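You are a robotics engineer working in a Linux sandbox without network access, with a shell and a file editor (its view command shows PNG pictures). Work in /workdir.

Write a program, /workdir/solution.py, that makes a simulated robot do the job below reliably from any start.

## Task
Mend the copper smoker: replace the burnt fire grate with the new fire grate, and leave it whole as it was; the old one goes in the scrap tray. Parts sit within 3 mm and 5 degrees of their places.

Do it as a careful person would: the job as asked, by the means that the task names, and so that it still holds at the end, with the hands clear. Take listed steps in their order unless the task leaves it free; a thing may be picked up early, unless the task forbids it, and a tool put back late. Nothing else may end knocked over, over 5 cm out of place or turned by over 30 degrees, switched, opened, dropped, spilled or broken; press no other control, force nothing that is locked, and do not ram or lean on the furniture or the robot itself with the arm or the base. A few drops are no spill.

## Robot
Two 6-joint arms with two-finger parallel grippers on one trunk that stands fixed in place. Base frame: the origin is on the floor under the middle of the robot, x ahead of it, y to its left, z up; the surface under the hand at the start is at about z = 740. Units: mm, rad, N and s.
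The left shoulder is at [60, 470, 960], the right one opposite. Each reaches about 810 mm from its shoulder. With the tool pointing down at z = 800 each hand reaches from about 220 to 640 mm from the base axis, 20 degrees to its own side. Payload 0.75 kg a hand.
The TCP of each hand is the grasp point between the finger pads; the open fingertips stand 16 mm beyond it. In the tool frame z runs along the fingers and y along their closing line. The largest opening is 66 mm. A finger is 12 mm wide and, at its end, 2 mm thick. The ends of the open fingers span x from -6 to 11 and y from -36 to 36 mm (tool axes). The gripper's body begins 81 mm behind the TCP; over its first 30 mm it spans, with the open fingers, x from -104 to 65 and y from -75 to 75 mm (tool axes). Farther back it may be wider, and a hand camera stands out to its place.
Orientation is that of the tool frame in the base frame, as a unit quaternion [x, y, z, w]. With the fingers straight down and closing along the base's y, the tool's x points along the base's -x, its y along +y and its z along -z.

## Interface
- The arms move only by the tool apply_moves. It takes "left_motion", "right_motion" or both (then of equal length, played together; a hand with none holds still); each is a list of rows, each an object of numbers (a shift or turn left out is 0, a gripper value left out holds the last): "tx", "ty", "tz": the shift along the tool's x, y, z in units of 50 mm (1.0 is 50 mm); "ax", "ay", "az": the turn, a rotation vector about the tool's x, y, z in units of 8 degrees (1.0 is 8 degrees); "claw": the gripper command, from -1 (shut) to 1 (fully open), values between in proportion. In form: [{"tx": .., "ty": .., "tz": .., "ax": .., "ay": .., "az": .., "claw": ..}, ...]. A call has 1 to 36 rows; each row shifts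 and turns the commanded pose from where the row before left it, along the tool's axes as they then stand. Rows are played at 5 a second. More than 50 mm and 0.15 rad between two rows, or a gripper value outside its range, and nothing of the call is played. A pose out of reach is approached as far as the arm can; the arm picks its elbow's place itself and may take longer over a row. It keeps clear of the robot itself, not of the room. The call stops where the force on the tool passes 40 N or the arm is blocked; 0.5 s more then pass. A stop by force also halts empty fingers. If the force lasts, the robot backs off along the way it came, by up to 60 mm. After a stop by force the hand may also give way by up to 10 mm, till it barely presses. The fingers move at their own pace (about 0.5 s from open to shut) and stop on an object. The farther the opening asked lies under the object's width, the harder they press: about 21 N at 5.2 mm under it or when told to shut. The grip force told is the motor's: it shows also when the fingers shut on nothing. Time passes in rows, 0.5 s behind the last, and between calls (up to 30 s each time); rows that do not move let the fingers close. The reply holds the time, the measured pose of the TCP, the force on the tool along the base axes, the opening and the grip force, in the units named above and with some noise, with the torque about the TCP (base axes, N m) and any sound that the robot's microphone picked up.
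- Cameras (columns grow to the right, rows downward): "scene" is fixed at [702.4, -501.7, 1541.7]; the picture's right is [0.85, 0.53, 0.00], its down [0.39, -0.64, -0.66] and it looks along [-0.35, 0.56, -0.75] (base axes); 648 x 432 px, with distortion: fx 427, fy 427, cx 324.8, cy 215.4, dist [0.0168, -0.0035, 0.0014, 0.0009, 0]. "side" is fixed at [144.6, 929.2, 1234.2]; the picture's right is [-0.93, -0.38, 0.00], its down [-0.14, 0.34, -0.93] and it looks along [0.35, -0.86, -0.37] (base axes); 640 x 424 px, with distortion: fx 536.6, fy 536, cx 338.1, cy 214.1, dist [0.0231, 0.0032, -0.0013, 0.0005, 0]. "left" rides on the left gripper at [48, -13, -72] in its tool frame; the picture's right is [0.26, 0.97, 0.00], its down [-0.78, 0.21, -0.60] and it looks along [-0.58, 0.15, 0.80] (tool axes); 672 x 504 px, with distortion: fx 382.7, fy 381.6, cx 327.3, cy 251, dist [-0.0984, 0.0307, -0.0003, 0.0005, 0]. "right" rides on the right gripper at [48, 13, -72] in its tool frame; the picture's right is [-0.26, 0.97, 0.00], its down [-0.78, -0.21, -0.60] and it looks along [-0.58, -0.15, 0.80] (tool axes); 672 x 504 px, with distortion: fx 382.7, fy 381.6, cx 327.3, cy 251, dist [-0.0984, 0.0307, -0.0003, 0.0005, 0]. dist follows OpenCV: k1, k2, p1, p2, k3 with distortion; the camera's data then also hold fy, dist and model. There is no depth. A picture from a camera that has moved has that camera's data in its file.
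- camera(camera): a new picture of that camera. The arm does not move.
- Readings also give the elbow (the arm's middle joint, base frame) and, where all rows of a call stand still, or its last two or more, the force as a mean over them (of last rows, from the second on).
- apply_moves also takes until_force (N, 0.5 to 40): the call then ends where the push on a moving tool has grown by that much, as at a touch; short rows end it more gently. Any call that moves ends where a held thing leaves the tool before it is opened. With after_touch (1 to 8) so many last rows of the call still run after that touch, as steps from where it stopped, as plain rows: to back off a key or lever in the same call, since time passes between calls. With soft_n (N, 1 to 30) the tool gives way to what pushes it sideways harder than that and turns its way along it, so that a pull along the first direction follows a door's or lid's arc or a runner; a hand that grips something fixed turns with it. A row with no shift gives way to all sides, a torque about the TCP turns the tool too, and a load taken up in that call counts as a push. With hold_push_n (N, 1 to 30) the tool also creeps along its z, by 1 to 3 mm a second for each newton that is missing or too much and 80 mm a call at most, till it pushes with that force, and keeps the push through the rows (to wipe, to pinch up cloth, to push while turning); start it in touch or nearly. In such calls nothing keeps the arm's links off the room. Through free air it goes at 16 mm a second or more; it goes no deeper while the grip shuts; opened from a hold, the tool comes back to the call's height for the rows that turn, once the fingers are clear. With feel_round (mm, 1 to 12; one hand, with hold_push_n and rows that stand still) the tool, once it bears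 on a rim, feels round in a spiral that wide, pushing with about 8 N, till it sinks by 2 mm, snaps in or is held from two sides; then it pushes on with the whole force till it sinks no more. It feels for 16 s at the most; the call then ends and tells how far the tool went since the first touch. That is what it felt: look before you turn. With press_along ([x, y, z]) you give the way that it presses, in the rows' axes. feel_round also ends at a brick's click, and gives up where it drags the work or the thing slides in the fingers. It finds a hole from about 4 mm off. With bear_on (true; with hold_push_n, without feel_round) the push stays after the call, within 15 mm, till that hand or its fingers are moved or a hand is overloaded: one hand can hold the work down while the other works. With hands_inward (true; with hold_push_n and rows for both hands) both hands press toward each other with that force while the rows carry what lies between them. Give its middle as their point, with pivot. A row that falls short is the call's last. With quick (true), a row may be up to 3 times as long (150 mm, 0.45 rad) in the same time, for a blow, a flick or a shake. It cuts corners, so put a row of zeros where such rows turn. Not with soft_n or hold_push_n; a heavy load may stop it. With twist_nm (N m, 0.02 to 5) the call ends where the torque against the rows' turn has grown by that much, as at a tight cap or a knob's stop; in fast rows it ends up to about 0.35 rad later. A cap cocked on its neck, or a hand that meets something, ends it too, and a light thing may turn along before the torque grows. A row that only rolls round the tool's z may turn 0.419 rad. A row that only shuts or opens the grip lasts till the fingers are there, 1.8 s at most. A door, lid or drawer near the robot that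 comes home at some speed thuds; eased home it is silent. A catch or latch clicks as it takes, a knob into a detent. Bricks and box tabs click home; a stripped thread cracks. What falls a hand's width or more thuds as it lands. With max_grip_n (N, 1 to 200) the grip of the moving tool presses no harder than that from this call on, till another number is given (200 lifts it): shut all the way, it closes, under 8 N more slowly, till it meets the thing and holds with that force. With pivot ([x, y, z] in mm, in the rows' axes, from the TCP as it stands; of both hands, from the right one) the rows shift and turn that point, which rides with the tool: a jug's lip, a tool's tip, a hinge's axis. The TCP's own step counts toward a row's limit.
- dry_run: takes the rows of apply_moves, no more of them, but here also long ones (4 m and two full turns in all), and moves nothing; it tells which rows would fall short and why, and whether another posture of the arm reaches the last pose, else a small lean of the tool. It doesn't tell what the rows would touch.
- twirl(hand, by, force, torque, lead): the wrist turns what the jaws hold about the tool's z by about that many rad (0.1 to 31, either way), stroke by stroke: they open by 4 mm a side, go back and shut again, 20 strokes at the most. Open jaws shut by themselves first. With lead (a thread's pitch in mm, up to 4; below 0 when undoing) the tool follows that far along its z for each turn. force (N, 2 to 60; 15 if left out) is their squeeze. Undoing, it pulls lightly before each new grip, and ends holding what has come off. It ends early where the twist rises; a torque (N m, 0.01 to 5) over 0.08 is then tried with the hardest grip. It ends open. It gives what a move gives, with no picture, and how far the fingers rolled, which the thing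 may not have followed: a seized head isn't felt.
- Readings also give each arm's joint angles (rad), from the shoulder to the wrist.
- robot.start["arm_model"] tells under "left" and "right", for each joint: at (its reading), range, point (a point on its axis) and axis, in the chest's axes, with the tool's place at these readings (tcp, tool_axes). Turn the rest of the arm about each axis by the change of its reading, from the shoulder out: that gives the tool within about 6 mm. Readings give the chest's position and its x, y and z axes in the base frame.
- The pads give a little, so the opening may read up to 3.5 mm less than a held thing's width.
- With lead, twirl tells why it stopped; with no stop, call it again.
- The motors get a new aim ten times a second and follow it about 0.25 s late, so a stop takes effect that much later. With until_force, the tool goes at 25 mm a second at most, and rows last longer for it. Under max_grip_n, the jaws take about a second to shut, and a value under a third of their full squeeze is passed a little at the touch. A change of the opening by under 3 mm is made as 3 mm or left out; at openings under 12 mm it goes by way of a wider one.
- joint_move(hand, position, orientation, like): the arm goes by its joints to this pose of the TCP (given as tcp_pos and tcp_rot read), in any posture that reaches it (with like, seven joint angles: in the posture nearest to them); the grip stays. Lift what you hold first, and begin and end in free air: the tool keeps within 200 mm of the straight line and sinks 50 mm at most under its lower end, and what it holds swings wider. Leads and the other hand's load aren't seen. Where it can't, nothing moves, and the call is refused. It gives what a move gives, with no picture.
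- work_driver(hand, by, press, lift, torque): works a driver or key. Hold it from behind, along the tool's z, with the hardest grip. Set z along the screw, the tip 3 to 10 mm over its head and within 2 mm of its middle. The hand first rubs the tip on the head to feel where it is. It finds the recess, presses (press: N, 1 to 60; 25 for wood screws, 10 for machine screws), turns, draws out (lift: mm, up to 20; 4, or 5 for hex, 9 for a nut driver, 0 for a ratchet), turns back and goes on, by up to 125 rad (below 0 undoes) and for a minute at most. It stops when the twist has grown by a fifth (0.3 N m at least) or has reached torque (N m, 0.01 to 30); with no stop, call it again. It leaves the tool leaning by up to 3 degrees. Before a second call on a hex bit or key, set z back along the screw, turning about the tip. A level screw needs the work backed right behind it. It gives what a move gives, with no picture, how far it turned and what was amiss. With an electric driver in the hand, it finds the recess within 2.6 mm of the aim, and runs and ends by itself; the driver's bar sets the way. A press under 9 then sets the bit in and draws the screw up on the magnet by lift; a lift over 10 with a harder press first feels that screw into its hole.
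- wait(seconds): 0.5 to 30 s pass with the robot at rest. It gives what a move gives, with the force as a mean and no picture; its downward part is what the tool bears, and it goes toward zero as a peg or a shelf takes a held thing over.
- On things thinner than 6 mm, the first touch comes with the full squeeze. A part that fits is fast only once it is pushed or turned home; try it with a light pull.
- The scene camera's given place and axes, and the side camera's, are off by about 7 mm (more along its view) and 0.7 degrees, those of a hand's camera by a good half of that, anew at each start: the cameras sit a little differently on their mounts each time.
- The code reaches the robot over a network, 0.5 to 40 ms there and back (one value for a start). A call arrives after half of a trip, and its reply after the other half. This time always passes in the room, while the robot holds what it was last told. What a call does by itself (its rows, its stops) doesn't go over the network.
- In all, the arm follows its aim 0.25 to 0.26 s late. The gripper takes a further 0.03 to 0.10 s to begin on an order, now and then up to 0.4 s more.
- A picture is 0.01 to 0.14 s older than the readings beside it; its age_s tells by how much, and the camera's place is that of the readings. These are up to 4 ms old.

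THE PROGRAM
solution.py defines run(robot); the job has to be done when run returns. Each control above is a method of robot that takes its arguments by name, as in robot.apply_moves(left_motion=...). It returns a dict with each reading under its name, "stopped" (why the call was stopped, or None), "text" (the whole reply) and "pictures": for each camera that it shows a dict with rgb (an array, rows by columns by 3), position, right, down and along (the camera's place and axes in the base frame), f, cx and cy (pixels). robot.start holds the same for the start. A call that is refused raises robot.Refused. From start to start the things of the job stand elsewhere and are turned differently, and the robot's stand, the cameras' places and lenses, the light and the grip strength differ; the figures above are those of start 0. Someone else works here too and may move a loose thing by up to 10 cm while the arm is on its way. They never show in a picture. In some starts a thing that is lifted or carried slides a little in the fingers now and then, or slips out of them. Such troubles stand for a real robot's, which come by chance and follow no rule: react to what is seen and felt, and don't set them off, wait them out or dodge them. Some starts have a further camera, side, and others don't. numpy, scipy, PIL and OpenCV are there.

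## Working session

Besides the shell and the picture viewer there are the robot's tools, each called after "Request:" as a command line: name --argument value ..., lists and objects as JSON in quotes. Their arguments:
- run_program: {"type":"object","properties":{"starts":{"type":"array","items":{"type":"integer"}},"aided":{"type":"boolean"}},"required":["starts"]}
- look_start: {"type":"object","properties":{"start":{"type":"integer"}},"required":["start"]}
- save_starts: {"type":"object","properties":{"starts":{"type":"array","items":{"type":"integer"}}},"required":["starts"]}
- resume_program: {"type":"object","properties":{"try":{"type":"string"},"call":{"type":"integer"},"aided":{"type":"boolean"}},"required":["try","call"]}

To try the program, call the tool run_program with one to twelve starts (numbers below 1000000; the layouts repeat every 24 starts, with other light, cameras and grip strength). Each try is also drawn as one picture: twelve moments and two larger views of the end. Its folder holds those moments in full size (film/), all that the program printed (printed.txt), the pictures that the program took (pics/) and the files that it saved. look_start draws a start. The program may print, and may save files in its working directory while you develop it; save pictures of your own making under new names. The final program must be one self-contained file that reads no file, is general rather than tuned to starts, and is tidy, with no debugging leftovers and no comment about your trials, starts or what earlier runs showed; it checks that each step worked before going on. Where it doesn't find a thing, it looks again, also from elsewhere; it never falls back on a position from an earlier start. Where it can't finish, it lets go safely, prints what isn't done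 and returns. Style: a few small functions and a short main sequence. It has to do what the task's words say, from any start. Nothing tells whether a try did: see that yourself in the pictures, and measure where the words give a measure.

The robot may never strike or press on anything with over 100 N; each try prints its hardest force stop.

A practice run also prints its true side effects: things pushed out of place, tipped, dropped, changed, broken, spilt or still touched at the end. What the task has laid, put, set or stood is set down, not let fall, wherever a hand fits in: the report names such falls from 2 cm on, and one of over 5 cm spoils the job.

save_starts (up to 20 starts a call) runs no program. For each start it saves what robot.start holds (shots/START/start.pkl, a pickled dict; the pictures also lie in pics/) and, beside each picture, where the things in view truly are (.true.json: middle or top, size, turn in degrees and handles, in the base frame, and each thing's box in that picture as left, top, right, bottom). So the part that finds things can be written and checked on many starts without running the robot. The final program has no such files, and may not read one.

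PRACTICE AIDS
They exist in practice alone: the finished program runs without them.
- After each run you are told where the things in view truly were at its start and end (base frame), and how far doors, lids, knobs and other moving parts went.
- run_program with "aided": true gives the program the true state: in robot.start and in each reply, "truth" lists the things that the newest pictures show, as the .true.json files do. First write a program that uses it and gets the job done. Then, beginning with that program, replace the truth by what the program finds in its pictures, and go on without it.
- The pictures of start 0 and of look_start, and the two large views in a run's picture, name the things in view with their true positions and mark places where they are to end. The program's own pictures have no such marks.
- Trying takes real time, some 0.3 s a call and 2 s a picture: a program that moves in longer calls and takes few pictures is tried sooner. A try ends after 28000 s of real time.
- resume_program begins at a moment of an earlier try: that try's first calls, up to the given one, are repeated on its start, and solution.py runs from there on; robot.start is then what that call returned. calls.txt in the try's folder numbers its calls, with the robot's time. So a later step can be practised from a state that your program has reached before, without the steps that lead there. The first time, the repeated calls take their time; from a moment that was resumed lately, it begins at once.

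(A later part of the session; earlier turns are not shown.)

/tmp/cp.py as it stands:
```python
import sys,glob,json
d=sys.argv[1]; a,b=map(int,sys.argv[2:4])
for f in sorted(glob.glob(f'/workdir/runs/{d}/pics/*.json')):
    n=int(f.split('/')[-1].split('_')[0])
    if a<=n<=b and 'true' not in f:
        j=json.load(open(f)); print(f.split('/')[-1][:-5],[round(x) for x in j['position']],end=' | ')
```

View /tmp/m.png

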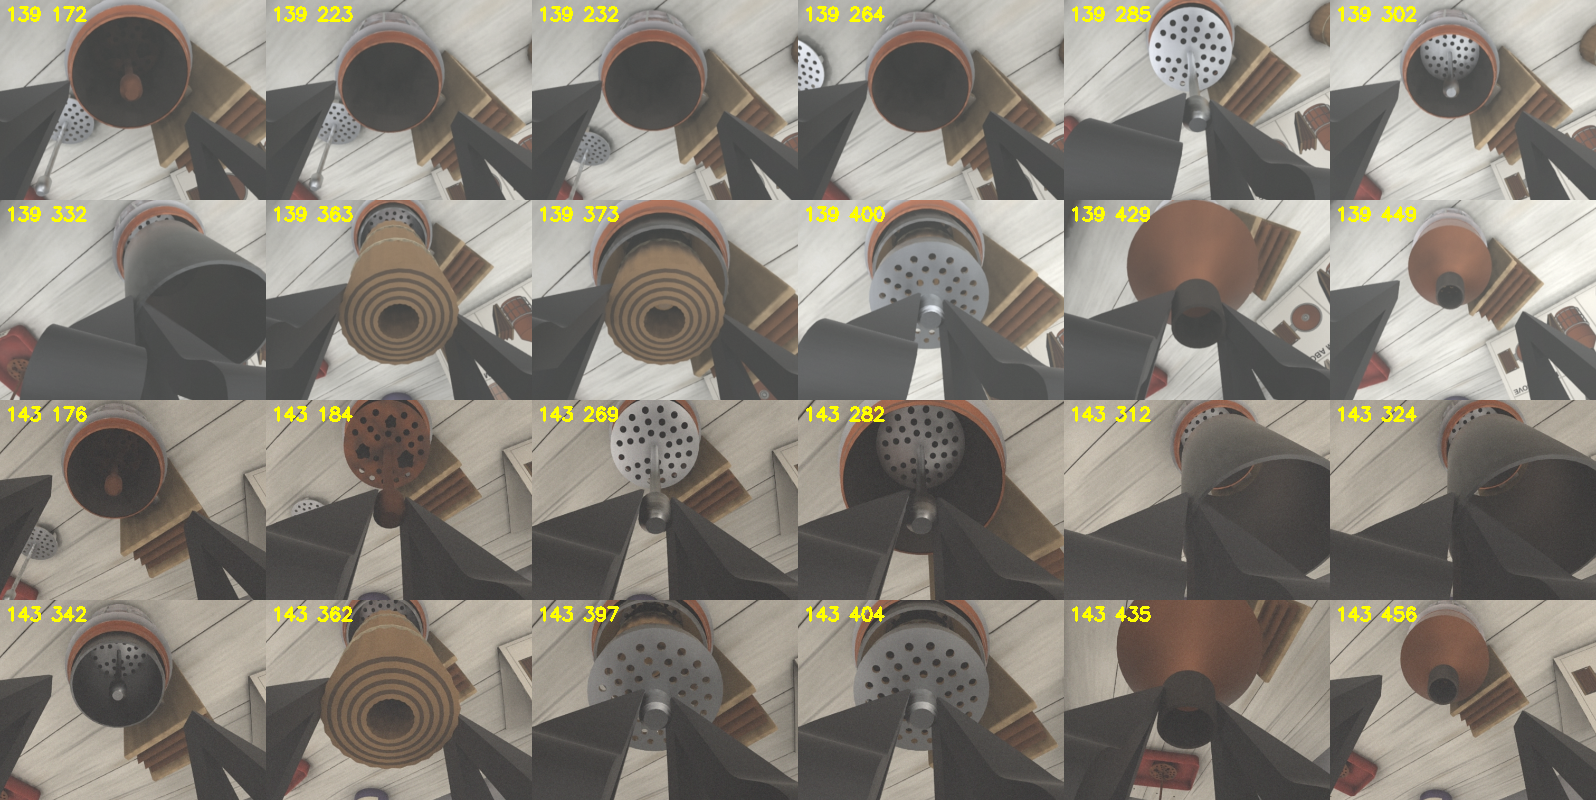

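Request:
run_program --starts '[147,148,149,150,151,152,153,154]'

```text
start 147: the program ran to its end; ended at 734 s after 387 calls; force stops 0; side effects: none; picture: runs/092_start147/film.png
truly, at the start (base frame, mm): copper smoker middle [405.0, 123.0, 807.0], turned -14.0 degrees; new fire grate middle [388.0, -60.0, 810.0], turned -149.0 degrees; spark screen middle [372.0, 131.0, 898.0], turned -14.0 degrees; smoker funnel top middle [372.0, 131.0, 905.0], turned -14.0 degrees; scrap tray top [540.0, -308.0, 744.0], turned -73.0 degrees; smoker leaflet middle [693.0, 230.0, 873.0], turned -98.0 degrees
truly, at the end (base frame, mm): copper smoker middle [404.0, 124.0, 807.0], turned -14.0 degrees; new fire grate middle [371.0, 133.0, 814.0], turned -113.0 degrees; fuel cartridge middle [370.0, 132.0, 829.0], turned -13.0 degrees; spark screen middle [372.0, 131.0, 898.0], turned -11.0 degrees; smoker funnel top middle [372.0, 132.0, 905.0], turned -14.0 degrees; burnt fire grate middle [542.0, -307.0, 814.0], turned -76.0 degrees; scrap tray top [540.0, -308.0, 744.0], turned -73.0 degrees; scrap tray middle [540.0, -308.0, 757.0], turned -73.0 degrees
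Done: the smoker is whole, with its new grate, and the burnt one is in the tray.

start 148: the program ran to its end; ended at 694 s after 389 calls; force stops 0; side effects: none; picture: runs/092_start148/film.png
truly, at the start (base frame, mm): copper smoker middle [406.0, 158.0, 807.0], turned 0.0 degrees; new fire grate middle [424.0, -2.0, 810.0], turned 3.0 degrees; spark screen middle [373.0, 158.0, 898.0], turned 0.0 degrees; smoker funnel top middle [373.0, 158.0, 905.0], turned 0.0 degrees; scrap tray top [434.0, -273.0, 744.0], turned -98.0 degrees; scrap tray middle [434.0, -273.0, 757.0], turned -98.0 degrees
truly, at the end (base frame, mm): copper smoker middle [405.0, 159.0, 807.0], turned 0.0 degrees; new fire grate middle [371.0, 160.0, 814.0], turned 8.0 degrees; fuel cartridge middle [372.0, 159.0, 829.0], turned 1.0 degrees; spark screen middle [373.0, 158.0, 898.0], turned 0.0 degrees; smoker funnel top middle [372.0, 159.0, 905.0], turned 1.0 degrees; burnt fire grate middle [436.0, -273.0, 814.0], turned -55.0 degrees; scrap tray top [434.0, -273.0, 744.0], turned -98.0 degrees; scrap tray middle [434.0, -273.0, 757.0], turned -98.0 degrees; smoker leaflet middle [676.0, 450.0, 873.0], turned -86.0 degrees
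Done: the smoker is whole, with its new grate, and the burnt one is in the tray.

start 149: the program ran to its end; ended at 800 s after 458 calls; force stops 0; side effects: none; picture: runs/092_start149/film.png
truly, at the start (base frame, mm): copper smoker middle [342.0, 122.0, 807.0], turned -51.0 degrees; new fire grate middle [500.0, 194.0, 810.0], turned -69.0 degrees; fuel cartridge middle [320.0, 148.0, 829.0], turned -51.0 degrees; spark screen middle [320.0, 148.0, 898.0], turned -51.0 degrees; smoker funnel top middle [320.0, 148.0, 905.0], turned -51.0 degrees; scrap tray top [538.0, -242.0, 744.0], turned -118.0 degrees; scrap tray middle [538.0, -242.0, 757.0], turned -118.0 degrees; smoker leaflet middle [602.0, 491.0, 873.0], turned -87.0 degrees
truly, at the end (base frame, mm): copper smoker middle [340.0, 124.0, 807.0], turned -51.0 degrees; new fire grate middle [320.0, 151.0, 814.0], turned -88.0 degrees; fuel cartridge middle [319.0, 151.0, 829.0], turned -52.0 degrees; spark screen middle [319.0, 150.0, 898.0], turned -50.0 degrees; smoker funnel top middle [319.0, 150.0, 905.0], turned -51.0 degrees; burnt fire grate middle [542.0, -245.0, 814.0], turned -105.0 degrees; scrap tray top [538.0, -242.0, 744.0], turned -118.0 degrees; smoker leaflet middle [602.0, 491.0, 873.0], turned -87.0 degrees; scrap tray middle [538.0, -242.0, 757.0], turned -118.0 degrees
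Done: the smoker is whole, with its new grate, and the burnt one is in the tray.

start 150: the program ran to its end; ended at 811 s after 444 calls; force stops 0; side effects: none; picture: runs/092_start150/film.png
truly, at the start (base frame, mm): copper smoker middle [400.0, 132.0, 807.0], turned -38.0 degrees; new fire grate middle [490.0, -107.0, 810.0], turned 9.0 degrees; spark screen middle [373.0, 153.0, 898.0], turned -38.0 degrees; smoker funnel top middle [373.0, 153.0, 905.0], turned -38.0 degrees; scrap tray top [489.0, -317.0, 744.0], turned -63.0 degrees
truly, at the end (base frame, mm): copper smoker middle [396.0, 134.0, 807.0], turned -42.0 degrees; new fire grate middle [371.0, 157.0, 814.0], turned 56.0 degrees; fuel cartridge middle [372.0, 156.0, 829.0], turned -40.0 degrees; spark screen middle [372.0, 156.0, 898.0], turned -39.0 degrees; smoker funnel top middle [372.0, 156.0, 905.0], turned -39.0 degrees; burnt fire grate middle [492.0, -319.0, 814.0], turned -107.0 degrees; scrap tray top [489.0, -317.0, 744.0], turned -63.0 degrees; scrap tray middle [489.0, -317.0, 757.0], turned -63.0 degrees
Mishap: the liner is no longer under the hand
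Mishap: the liner has been moved
Done: the smoker is whole, with its new grate, and the burnt one is in the tray.

start 151: the program ran to its end; ended at 746 s after 406 calls; force stops 0; side effects: none; picture: runs/092_start151/film.png
truly, at the start (base frame, mm): copper smoker middle [476.0, 207.0, 807.0], turned -8.0 degrees; new fire grate middle [586.0, -99.0, 810.0], turned 134.0 degrees; spark screen middle [443.0, 211.0, 898.0], turned -8.0 degrees; smoker funnel top middle [443.0, 211.0, 905.0], turned -8.0 degrees; scrap tray top [391.0, -289.0, 744.0], turned -76.0 degrees; scrap tray middle [391.0, -289.0, 757.0], turned -76.0 degrees; smoker leaflet middle [699.0, 218.0, 873.0], turned -92.0 degrees
truly, at the end (base frame, mm): copper smoker middle [471.0, 209.0, 807.0], turned -6.0 degrees; new fire grate middle [438.0, 213.0, 814.0], turned -176.0 degrees; fuel cartridge middle [437.0, 213.0, 829.0], turned -8.0 degrees; spark screen middle [437.0, 213.0, 898.0], turned -7.0 degrees; smoker funnel top middle [438.0, 212.0, 905.0], turned -8.0 degrees; burnt fire grate middle [391.0, -287.0, 814.0], turned -64.0 degrees; scrap tray top [391.0, -289.0, 744.0], turned -76.0 degrees; scrap tray middle [391.0, -289.0, 757.0], turned -76.0 degrees
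Done: the smoker is whole, with its new grate, and the burnt one is in the tray.

start 152: the program ran to its end; ended at 817 s after 462 calls; force stops 0; side effects: none; picture: runs/092_start152/film.png
truly, at the start (base frame, mm): copper smoker middle [393.0, 102.0, 807.0], turned 1.0 degrees; new fire grate middle [389.0, -124.0, 810.0], turned -93.0 degrees; spark screen middle [360.0, 101.0, 898.0], turned 1.0 degrees; smoker funnel top middle [360.0, 101.0, 905.0], turned 1.0 degrees; scrap tray top [530.0, -275.0, 744.0], turned -92.0 degrees; scrap tray middle [530.0, -275.0, 757.0], turned -92.0 degrees
truly, at the end (base frame, mm): copper smoker middle [388.0, 104.0, 807.0], turned 0.0 degrees; new fire grate middle [354.0, 105.0, 814.0], turned -66.0 degrees; fuel cartridge middle [355.0, 104.0, 829.0], turned 1.0 degrees; spark screen middle [355.0, 104.0, 898.0], turned 1.0 degrees; smoker funnel top middle [354.0, 104.0, 905.0], turned 8.0 degrees; burnt fire grate middle [534.0, -276.0, 814.0], turned -56.0 degrees; scrap tray top [530.0, -275.0, 744.0], turned -92.0 degrees; smoker leaflet middle [629.0, 422.0, 873.0], turned -109.0 degrees; scrap tray middle [530.0, -275.0, 757.0], turned -92.0 degrees
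Mishap: the funnel top is no longer under the hand
Mishap: the funnel top has been moved
Done: the smoker is whole, with its new grate, and the burnt one is in the tray.

start 153: the program ran to its end; ended at 828 s after 454 calls; force stops 0; side effects: none; picture: runs/092_start153/film.png
truly, at the start (base frame, mm): copper smoker middle [477.0, 92.0, 807.0], turned -28.0 degrees; new fire grate middle [420.0, -101.0, 810.0], turned 51.0 degrees; smoker funnel top middle [447.0, 108.0, 905.0], turned -28.0 degrees; scrap tray top [459.0, -267.0, 744.0], turned -100.0 degrees; scrap tray middle [459.0, -267.0, 757.0], turned -100.0 degrees
truly, at the end (base frame, mm): copper smoker middle [466.0, 99.0, 807.0], turned -29.0 degrees; new fire grate middle [436.0, 114.0, 814.0], turned 91.0 degrees; fuel cartridge middle [437.0, 114.0, 829.0], turned -27.0 degrees; spark screen middle [437.0, 115.0, 898.0], turned -28.0 degrees; smoker funnel top middle [437.0, 115.0, 905.0], turned -27.0 degrees; burnt fire grate middle [464.0, -269.0, 814.0], turned -89.0 degrees; scrap tray top [459.0, -267.0, 744.0], turned -100.0 degrees; scrap tray middle [459.0, -267.0, 757.0], turned -100.0 degrees
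Done: the smoker is whole, with its new grate, and the burnt one is in the tray.

start 154: the program ran to its end; ended at 1256 s after 686 calls; force stops 0; side effects: none; picture: runs/092_start154/film.png
truly, at the start (base frame, mm): copper smoker middle [526.0, 95.0, 807.0], turned -11.0 degrees; new fire grate middle [310.0, -28.0, 810.0], turned -52.0 degrees; smoker funnel top middle [493.0, 102.0, 905.0], turned -11.0 degrees; scrap tray top [447.0, -269.0, 744.0], turned -95.0 degrees; scrap tray middle [447.0, -269.0, 757.0], turned -95.0 degrees; smoker leaflet middle [697.0, 405.0, 873.0], turned -96.0 degrees
truly, at the end (base frame, mm): copper smoker middle [503.0, 113.0, 807.0], turned -4.0 degrees; new fire grate middle [469.0, 116.0, 814.0], turned -29.0 degrees; fuel cartridge middle [470.0, 115.0, 829.0], turned -11.0 degrees; spark screen middle [471.0, 116.0, 898.0], turned -18.0 degrees; smoker funnel top middle [470.0, 116.0, 905.0], turned 64.0 degrees; burnt fire grate middle [451.0, -270.0, 814.0], turned -73.0 degrees; scrap tray top [447.0, -269.0, 744.0], turned -95.0 degrees; scrap tray middle [447.0, -269.0, 757.0], turned -95.0 degrees; smoker leaflet middle [697.0, 405.0, 873.0], turned -96.0 degrees
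Mishap: the funnel top does not come down
Mishap: the funnel top does not come down
Mishap: the funnel top does not come down
Mishap: the funnel top is not where it was
Mishap: the spark screen has been moved
Mishap: the funnel top is no longer under the hand
Mishap: the funnel top has been moved
Done: the smoker is whole, with its new grate, and the burnt one is in the tray.
```

```bash
cd /workdir
cmp solution.py final_091.py && python3 /tmp/cp.py 092_start154 66 260; python3 - <<'EOF'
import math
R={147:((404,124,-14),(371,133),(370,132),(372,131),(372,132)),148:((405,159,0),(371,160),(372,159),(373,158),(372,159)),149:((340,124,-51),(320,151),(319,151),(319,150),(319,150)),150:((396,134,-42),(371,157),(372,156),(372,156),(372,156)),151:((471,209,-6),(438,213),(437,213),(437,213),(438,212)),152:((388,104,0),(354,105),(355,104),(355,104),(354,104)),153:((466,99,-29),(436,114),(437,114),(437,115),(437,115)),154:((503,113,-4),(469,116),(470,115),(471,116),(470,116))}
print()
for k,((x,y,a),*ps) in R.items():
    c=(x-33.5*math.cos(math.radians(a)),y-33.5*math.sin(math.radians(a))); print(k,[round(math.dist(c,p),1) for p in ps])
EOF
```

```text
066_right [253, -256, 1212] | 070_left [415, 160, 1109] | 072_left [444, 137, 1052] | 086_left [445, 137, 1088] | 089_left [371, 369, 949] | 093_left [374, 367, 928] | 097_left [373, 367, 927] | 103_left [372, 366, 947] | 106_left [369, 368, 945] | 110_left [374, 367, 931] | 113_left [376, 367, 929] | 120_left [371, 368, 945] | 122_left [366, 370, 943] | 127_left [373, 366, 928] | 130_left [373, 368, 926] | 138_left [371, 368, 945] | 140_left [365, 369, 944] | 151_left [442, 342, 1086] | 153_left [436, 460, 1112] | 155_left [363, 460, 1108] | 157_left [334, 497, 1159] | 159_left [383, 464, 1134] | 162_left [340, 336, 1154] | 164_left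 [378, 322, 1133] | 166_left [241, 216, 1166] | 168_left [261, 141, 1122] | 171_left [215, 133, 1124] | 173_left [370, 188, 1131] | 175_left [381, 221, 1130] | 177_left [264, 321, 1127] | 179_left [398, 370, 1163] | 182_left [253, 265, 1219] | 184_left [224, 159, 1147] | 186_left [244, 105, 1130] | 188_left [276, 180, 1130] | 190_left [220, 252, 1169] | 194_right [442, -331, 1096] | 196_right [442, -450, 1109] | 198_right [372, -452, 1112] | 200_right [335, -490, 1160] | 202_right [385, -454, 1132] | 204_right [341, -327, 1154] | 207_right [378, -314, 1133] | 209_right [238, -207, 1161] | 211_right [258, -130, 1123] | 213_right [210, -125, 1119] | 215_right [366, -178, 1132] | 218_right [379, -210, 1126] | 220_right [263, -313, 1122] | 222_right [398, -362, 1163] | 224_right [250, -255, 1214] | 226_right [219, -151, 1144] | 228_right [239, -95, 1125] | 231_right [273, -173, 1128] | 233_right [217, -244, 1165] | 236_left [362, 373, 1001] | 238_left [266, 398, 1080] | 240_left [348, 467, 1059] | 243_left [296, 297, 1057] | 245_left [360, 372, 1003] | 247_left [264, 399, 1079] | 249_left [348, 467, 1058] | 254_left [439, 342, 1085] | 257_left [437, 460, 1097] | 259_left [367, 459, 1098] | 
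147 [1.0, 1.5, 1.2, 0.5]
148 [1.1, 0.5, 1.8, 0.5]
149 [1.5, 1.0, 0.1, 0.1]
150 [0.6, 1.0, 1.0, 1.0]
151 [0.6, 0.8, 0.8, 0.6]
152 [1.1, 0.5, 0.5, 0.5]
153 [1.4, 1.3, 0.4, 0.4]
154 [0.9, 0.5, 1.6, 0.8]
```

View /workdir/runs/092_start154/film.png

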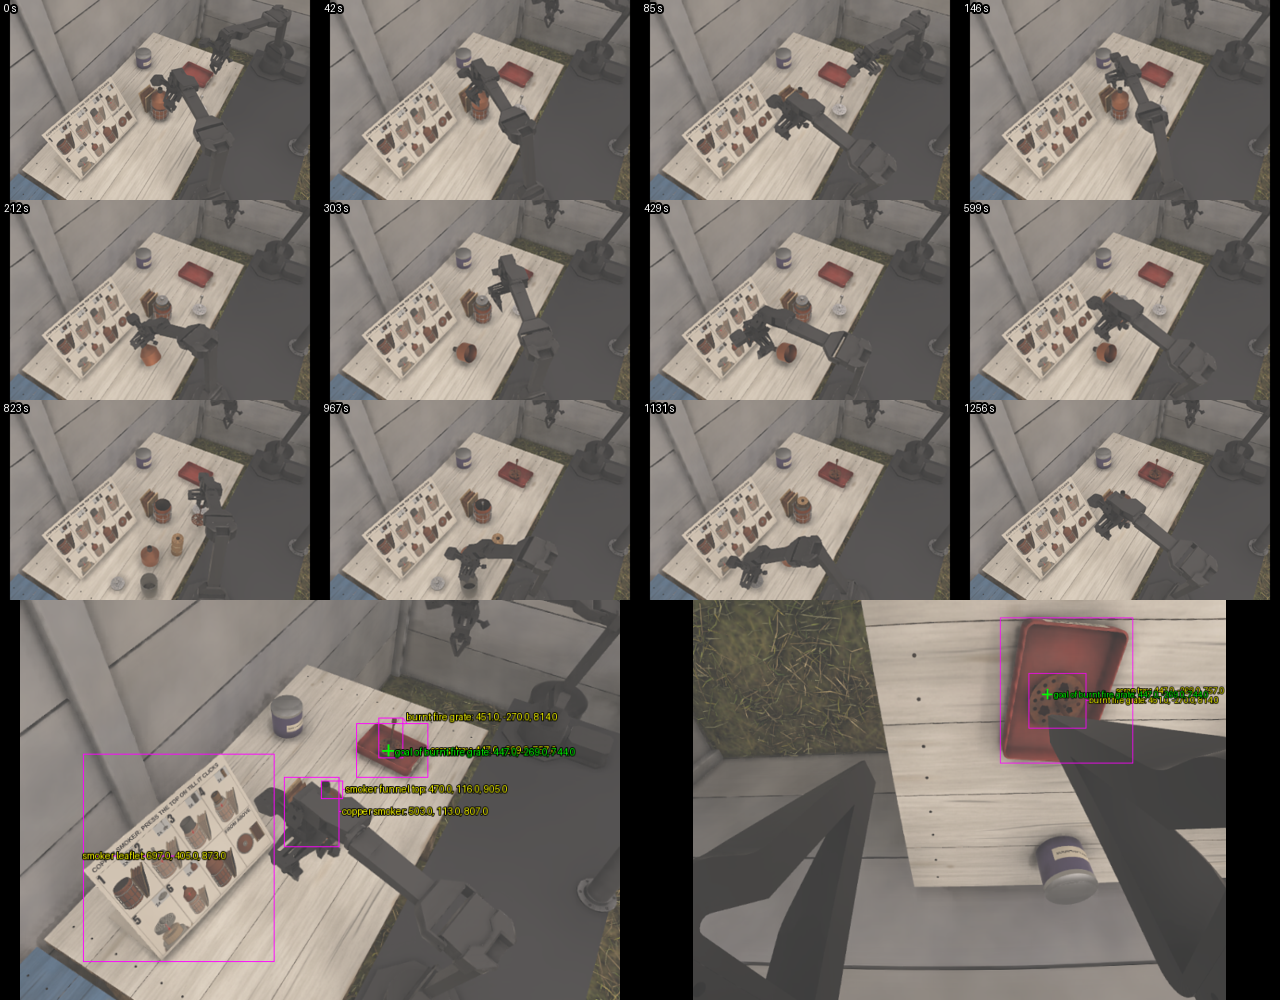

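```bash
cd /workdir && python3 - <<'EOF'
import cv2,numpy as np
d='/workdir/runs/092_start154/pics/'
names='072 086 089 093 138 140'.split()
ims=[cv2.putText(cv2.resize(cv2.imread(d+n+'_left.png'),(448,336)),n,(5,20),0,0.7,(0,255,255),2) for n in names]
cv2.imwrite('/tmp/m.png',np.vstack([np.hstack(ims[i:i+3]) for i in (0,3)]))
EOF
sed -n '55,72p' runs/092_start154/calls.txt | tr '\n' ';'; echo; head -20 solution.py; grep -n -i "start [0-9]\|trial\|debug\|TODO\|pickle\|open(" solution.py
```

```text
55 142.1 s camera;56 144.4 s apply_moves;57 144.4 s camera;58 146.1 s apply_moves;59 148.3 s apply_moves;60 149.2 s apply_moves;61 150.1 s apply_moves;62 151.0 s apply_moves;63 152.0 s apply_moves;64 153.7 s apply_moves;65 155.0 s apply_moves;66 156.5 s apply_moves;67 158.3 s apply_moves;68 161.0 s apply_moves;69 161.0 s camera;70 169.2 s apply_moves;71 169.2 s camera;72 171.5 s apply_moves;
"""Mends the copper smoker: takes it apart, swaps its fire grate and puts it together again.

Both hands first look over the table; the pictures calibrate the arms and show where things are.
Then one part after the other is found again, gripped, carried, set down and checked by a new picture.
The next move always follows from where the parts are seen to be, so mishaps are made good on the way.
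"""
import re
from collections import Counter, namedtuple
from copy import copy
from functools import lru_cache, partial
from itertools import combinations, compress, islice, product, takewhile

import cv2
import numpy as np
from scipy.sparse import coo_matrix
from scipy.sparse.csgraph import connected_components
from scipy.spatial.transform import Rotation

TABLE = 740.0
UP = np.array([0.0, 0.0, 1.0])
1549:    """Lets the load down to this height; a long way begins with a short trial. Says whether it sank freely."""
```

View /tmp/m.png

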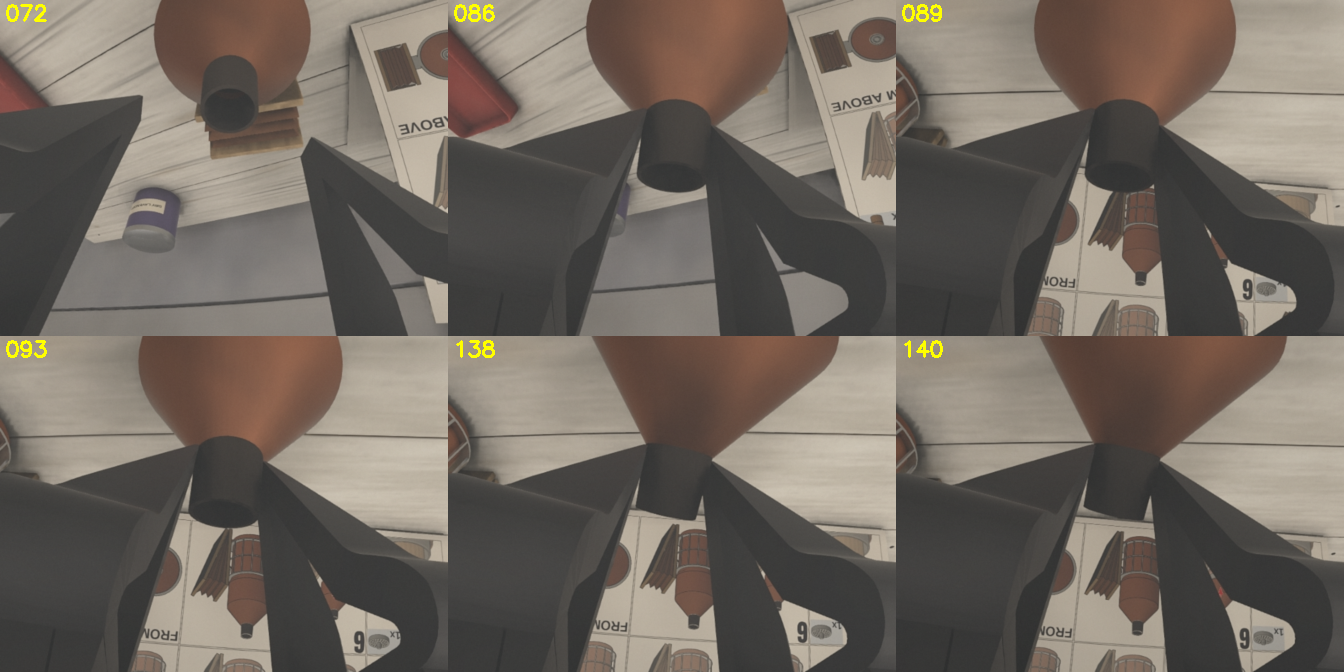

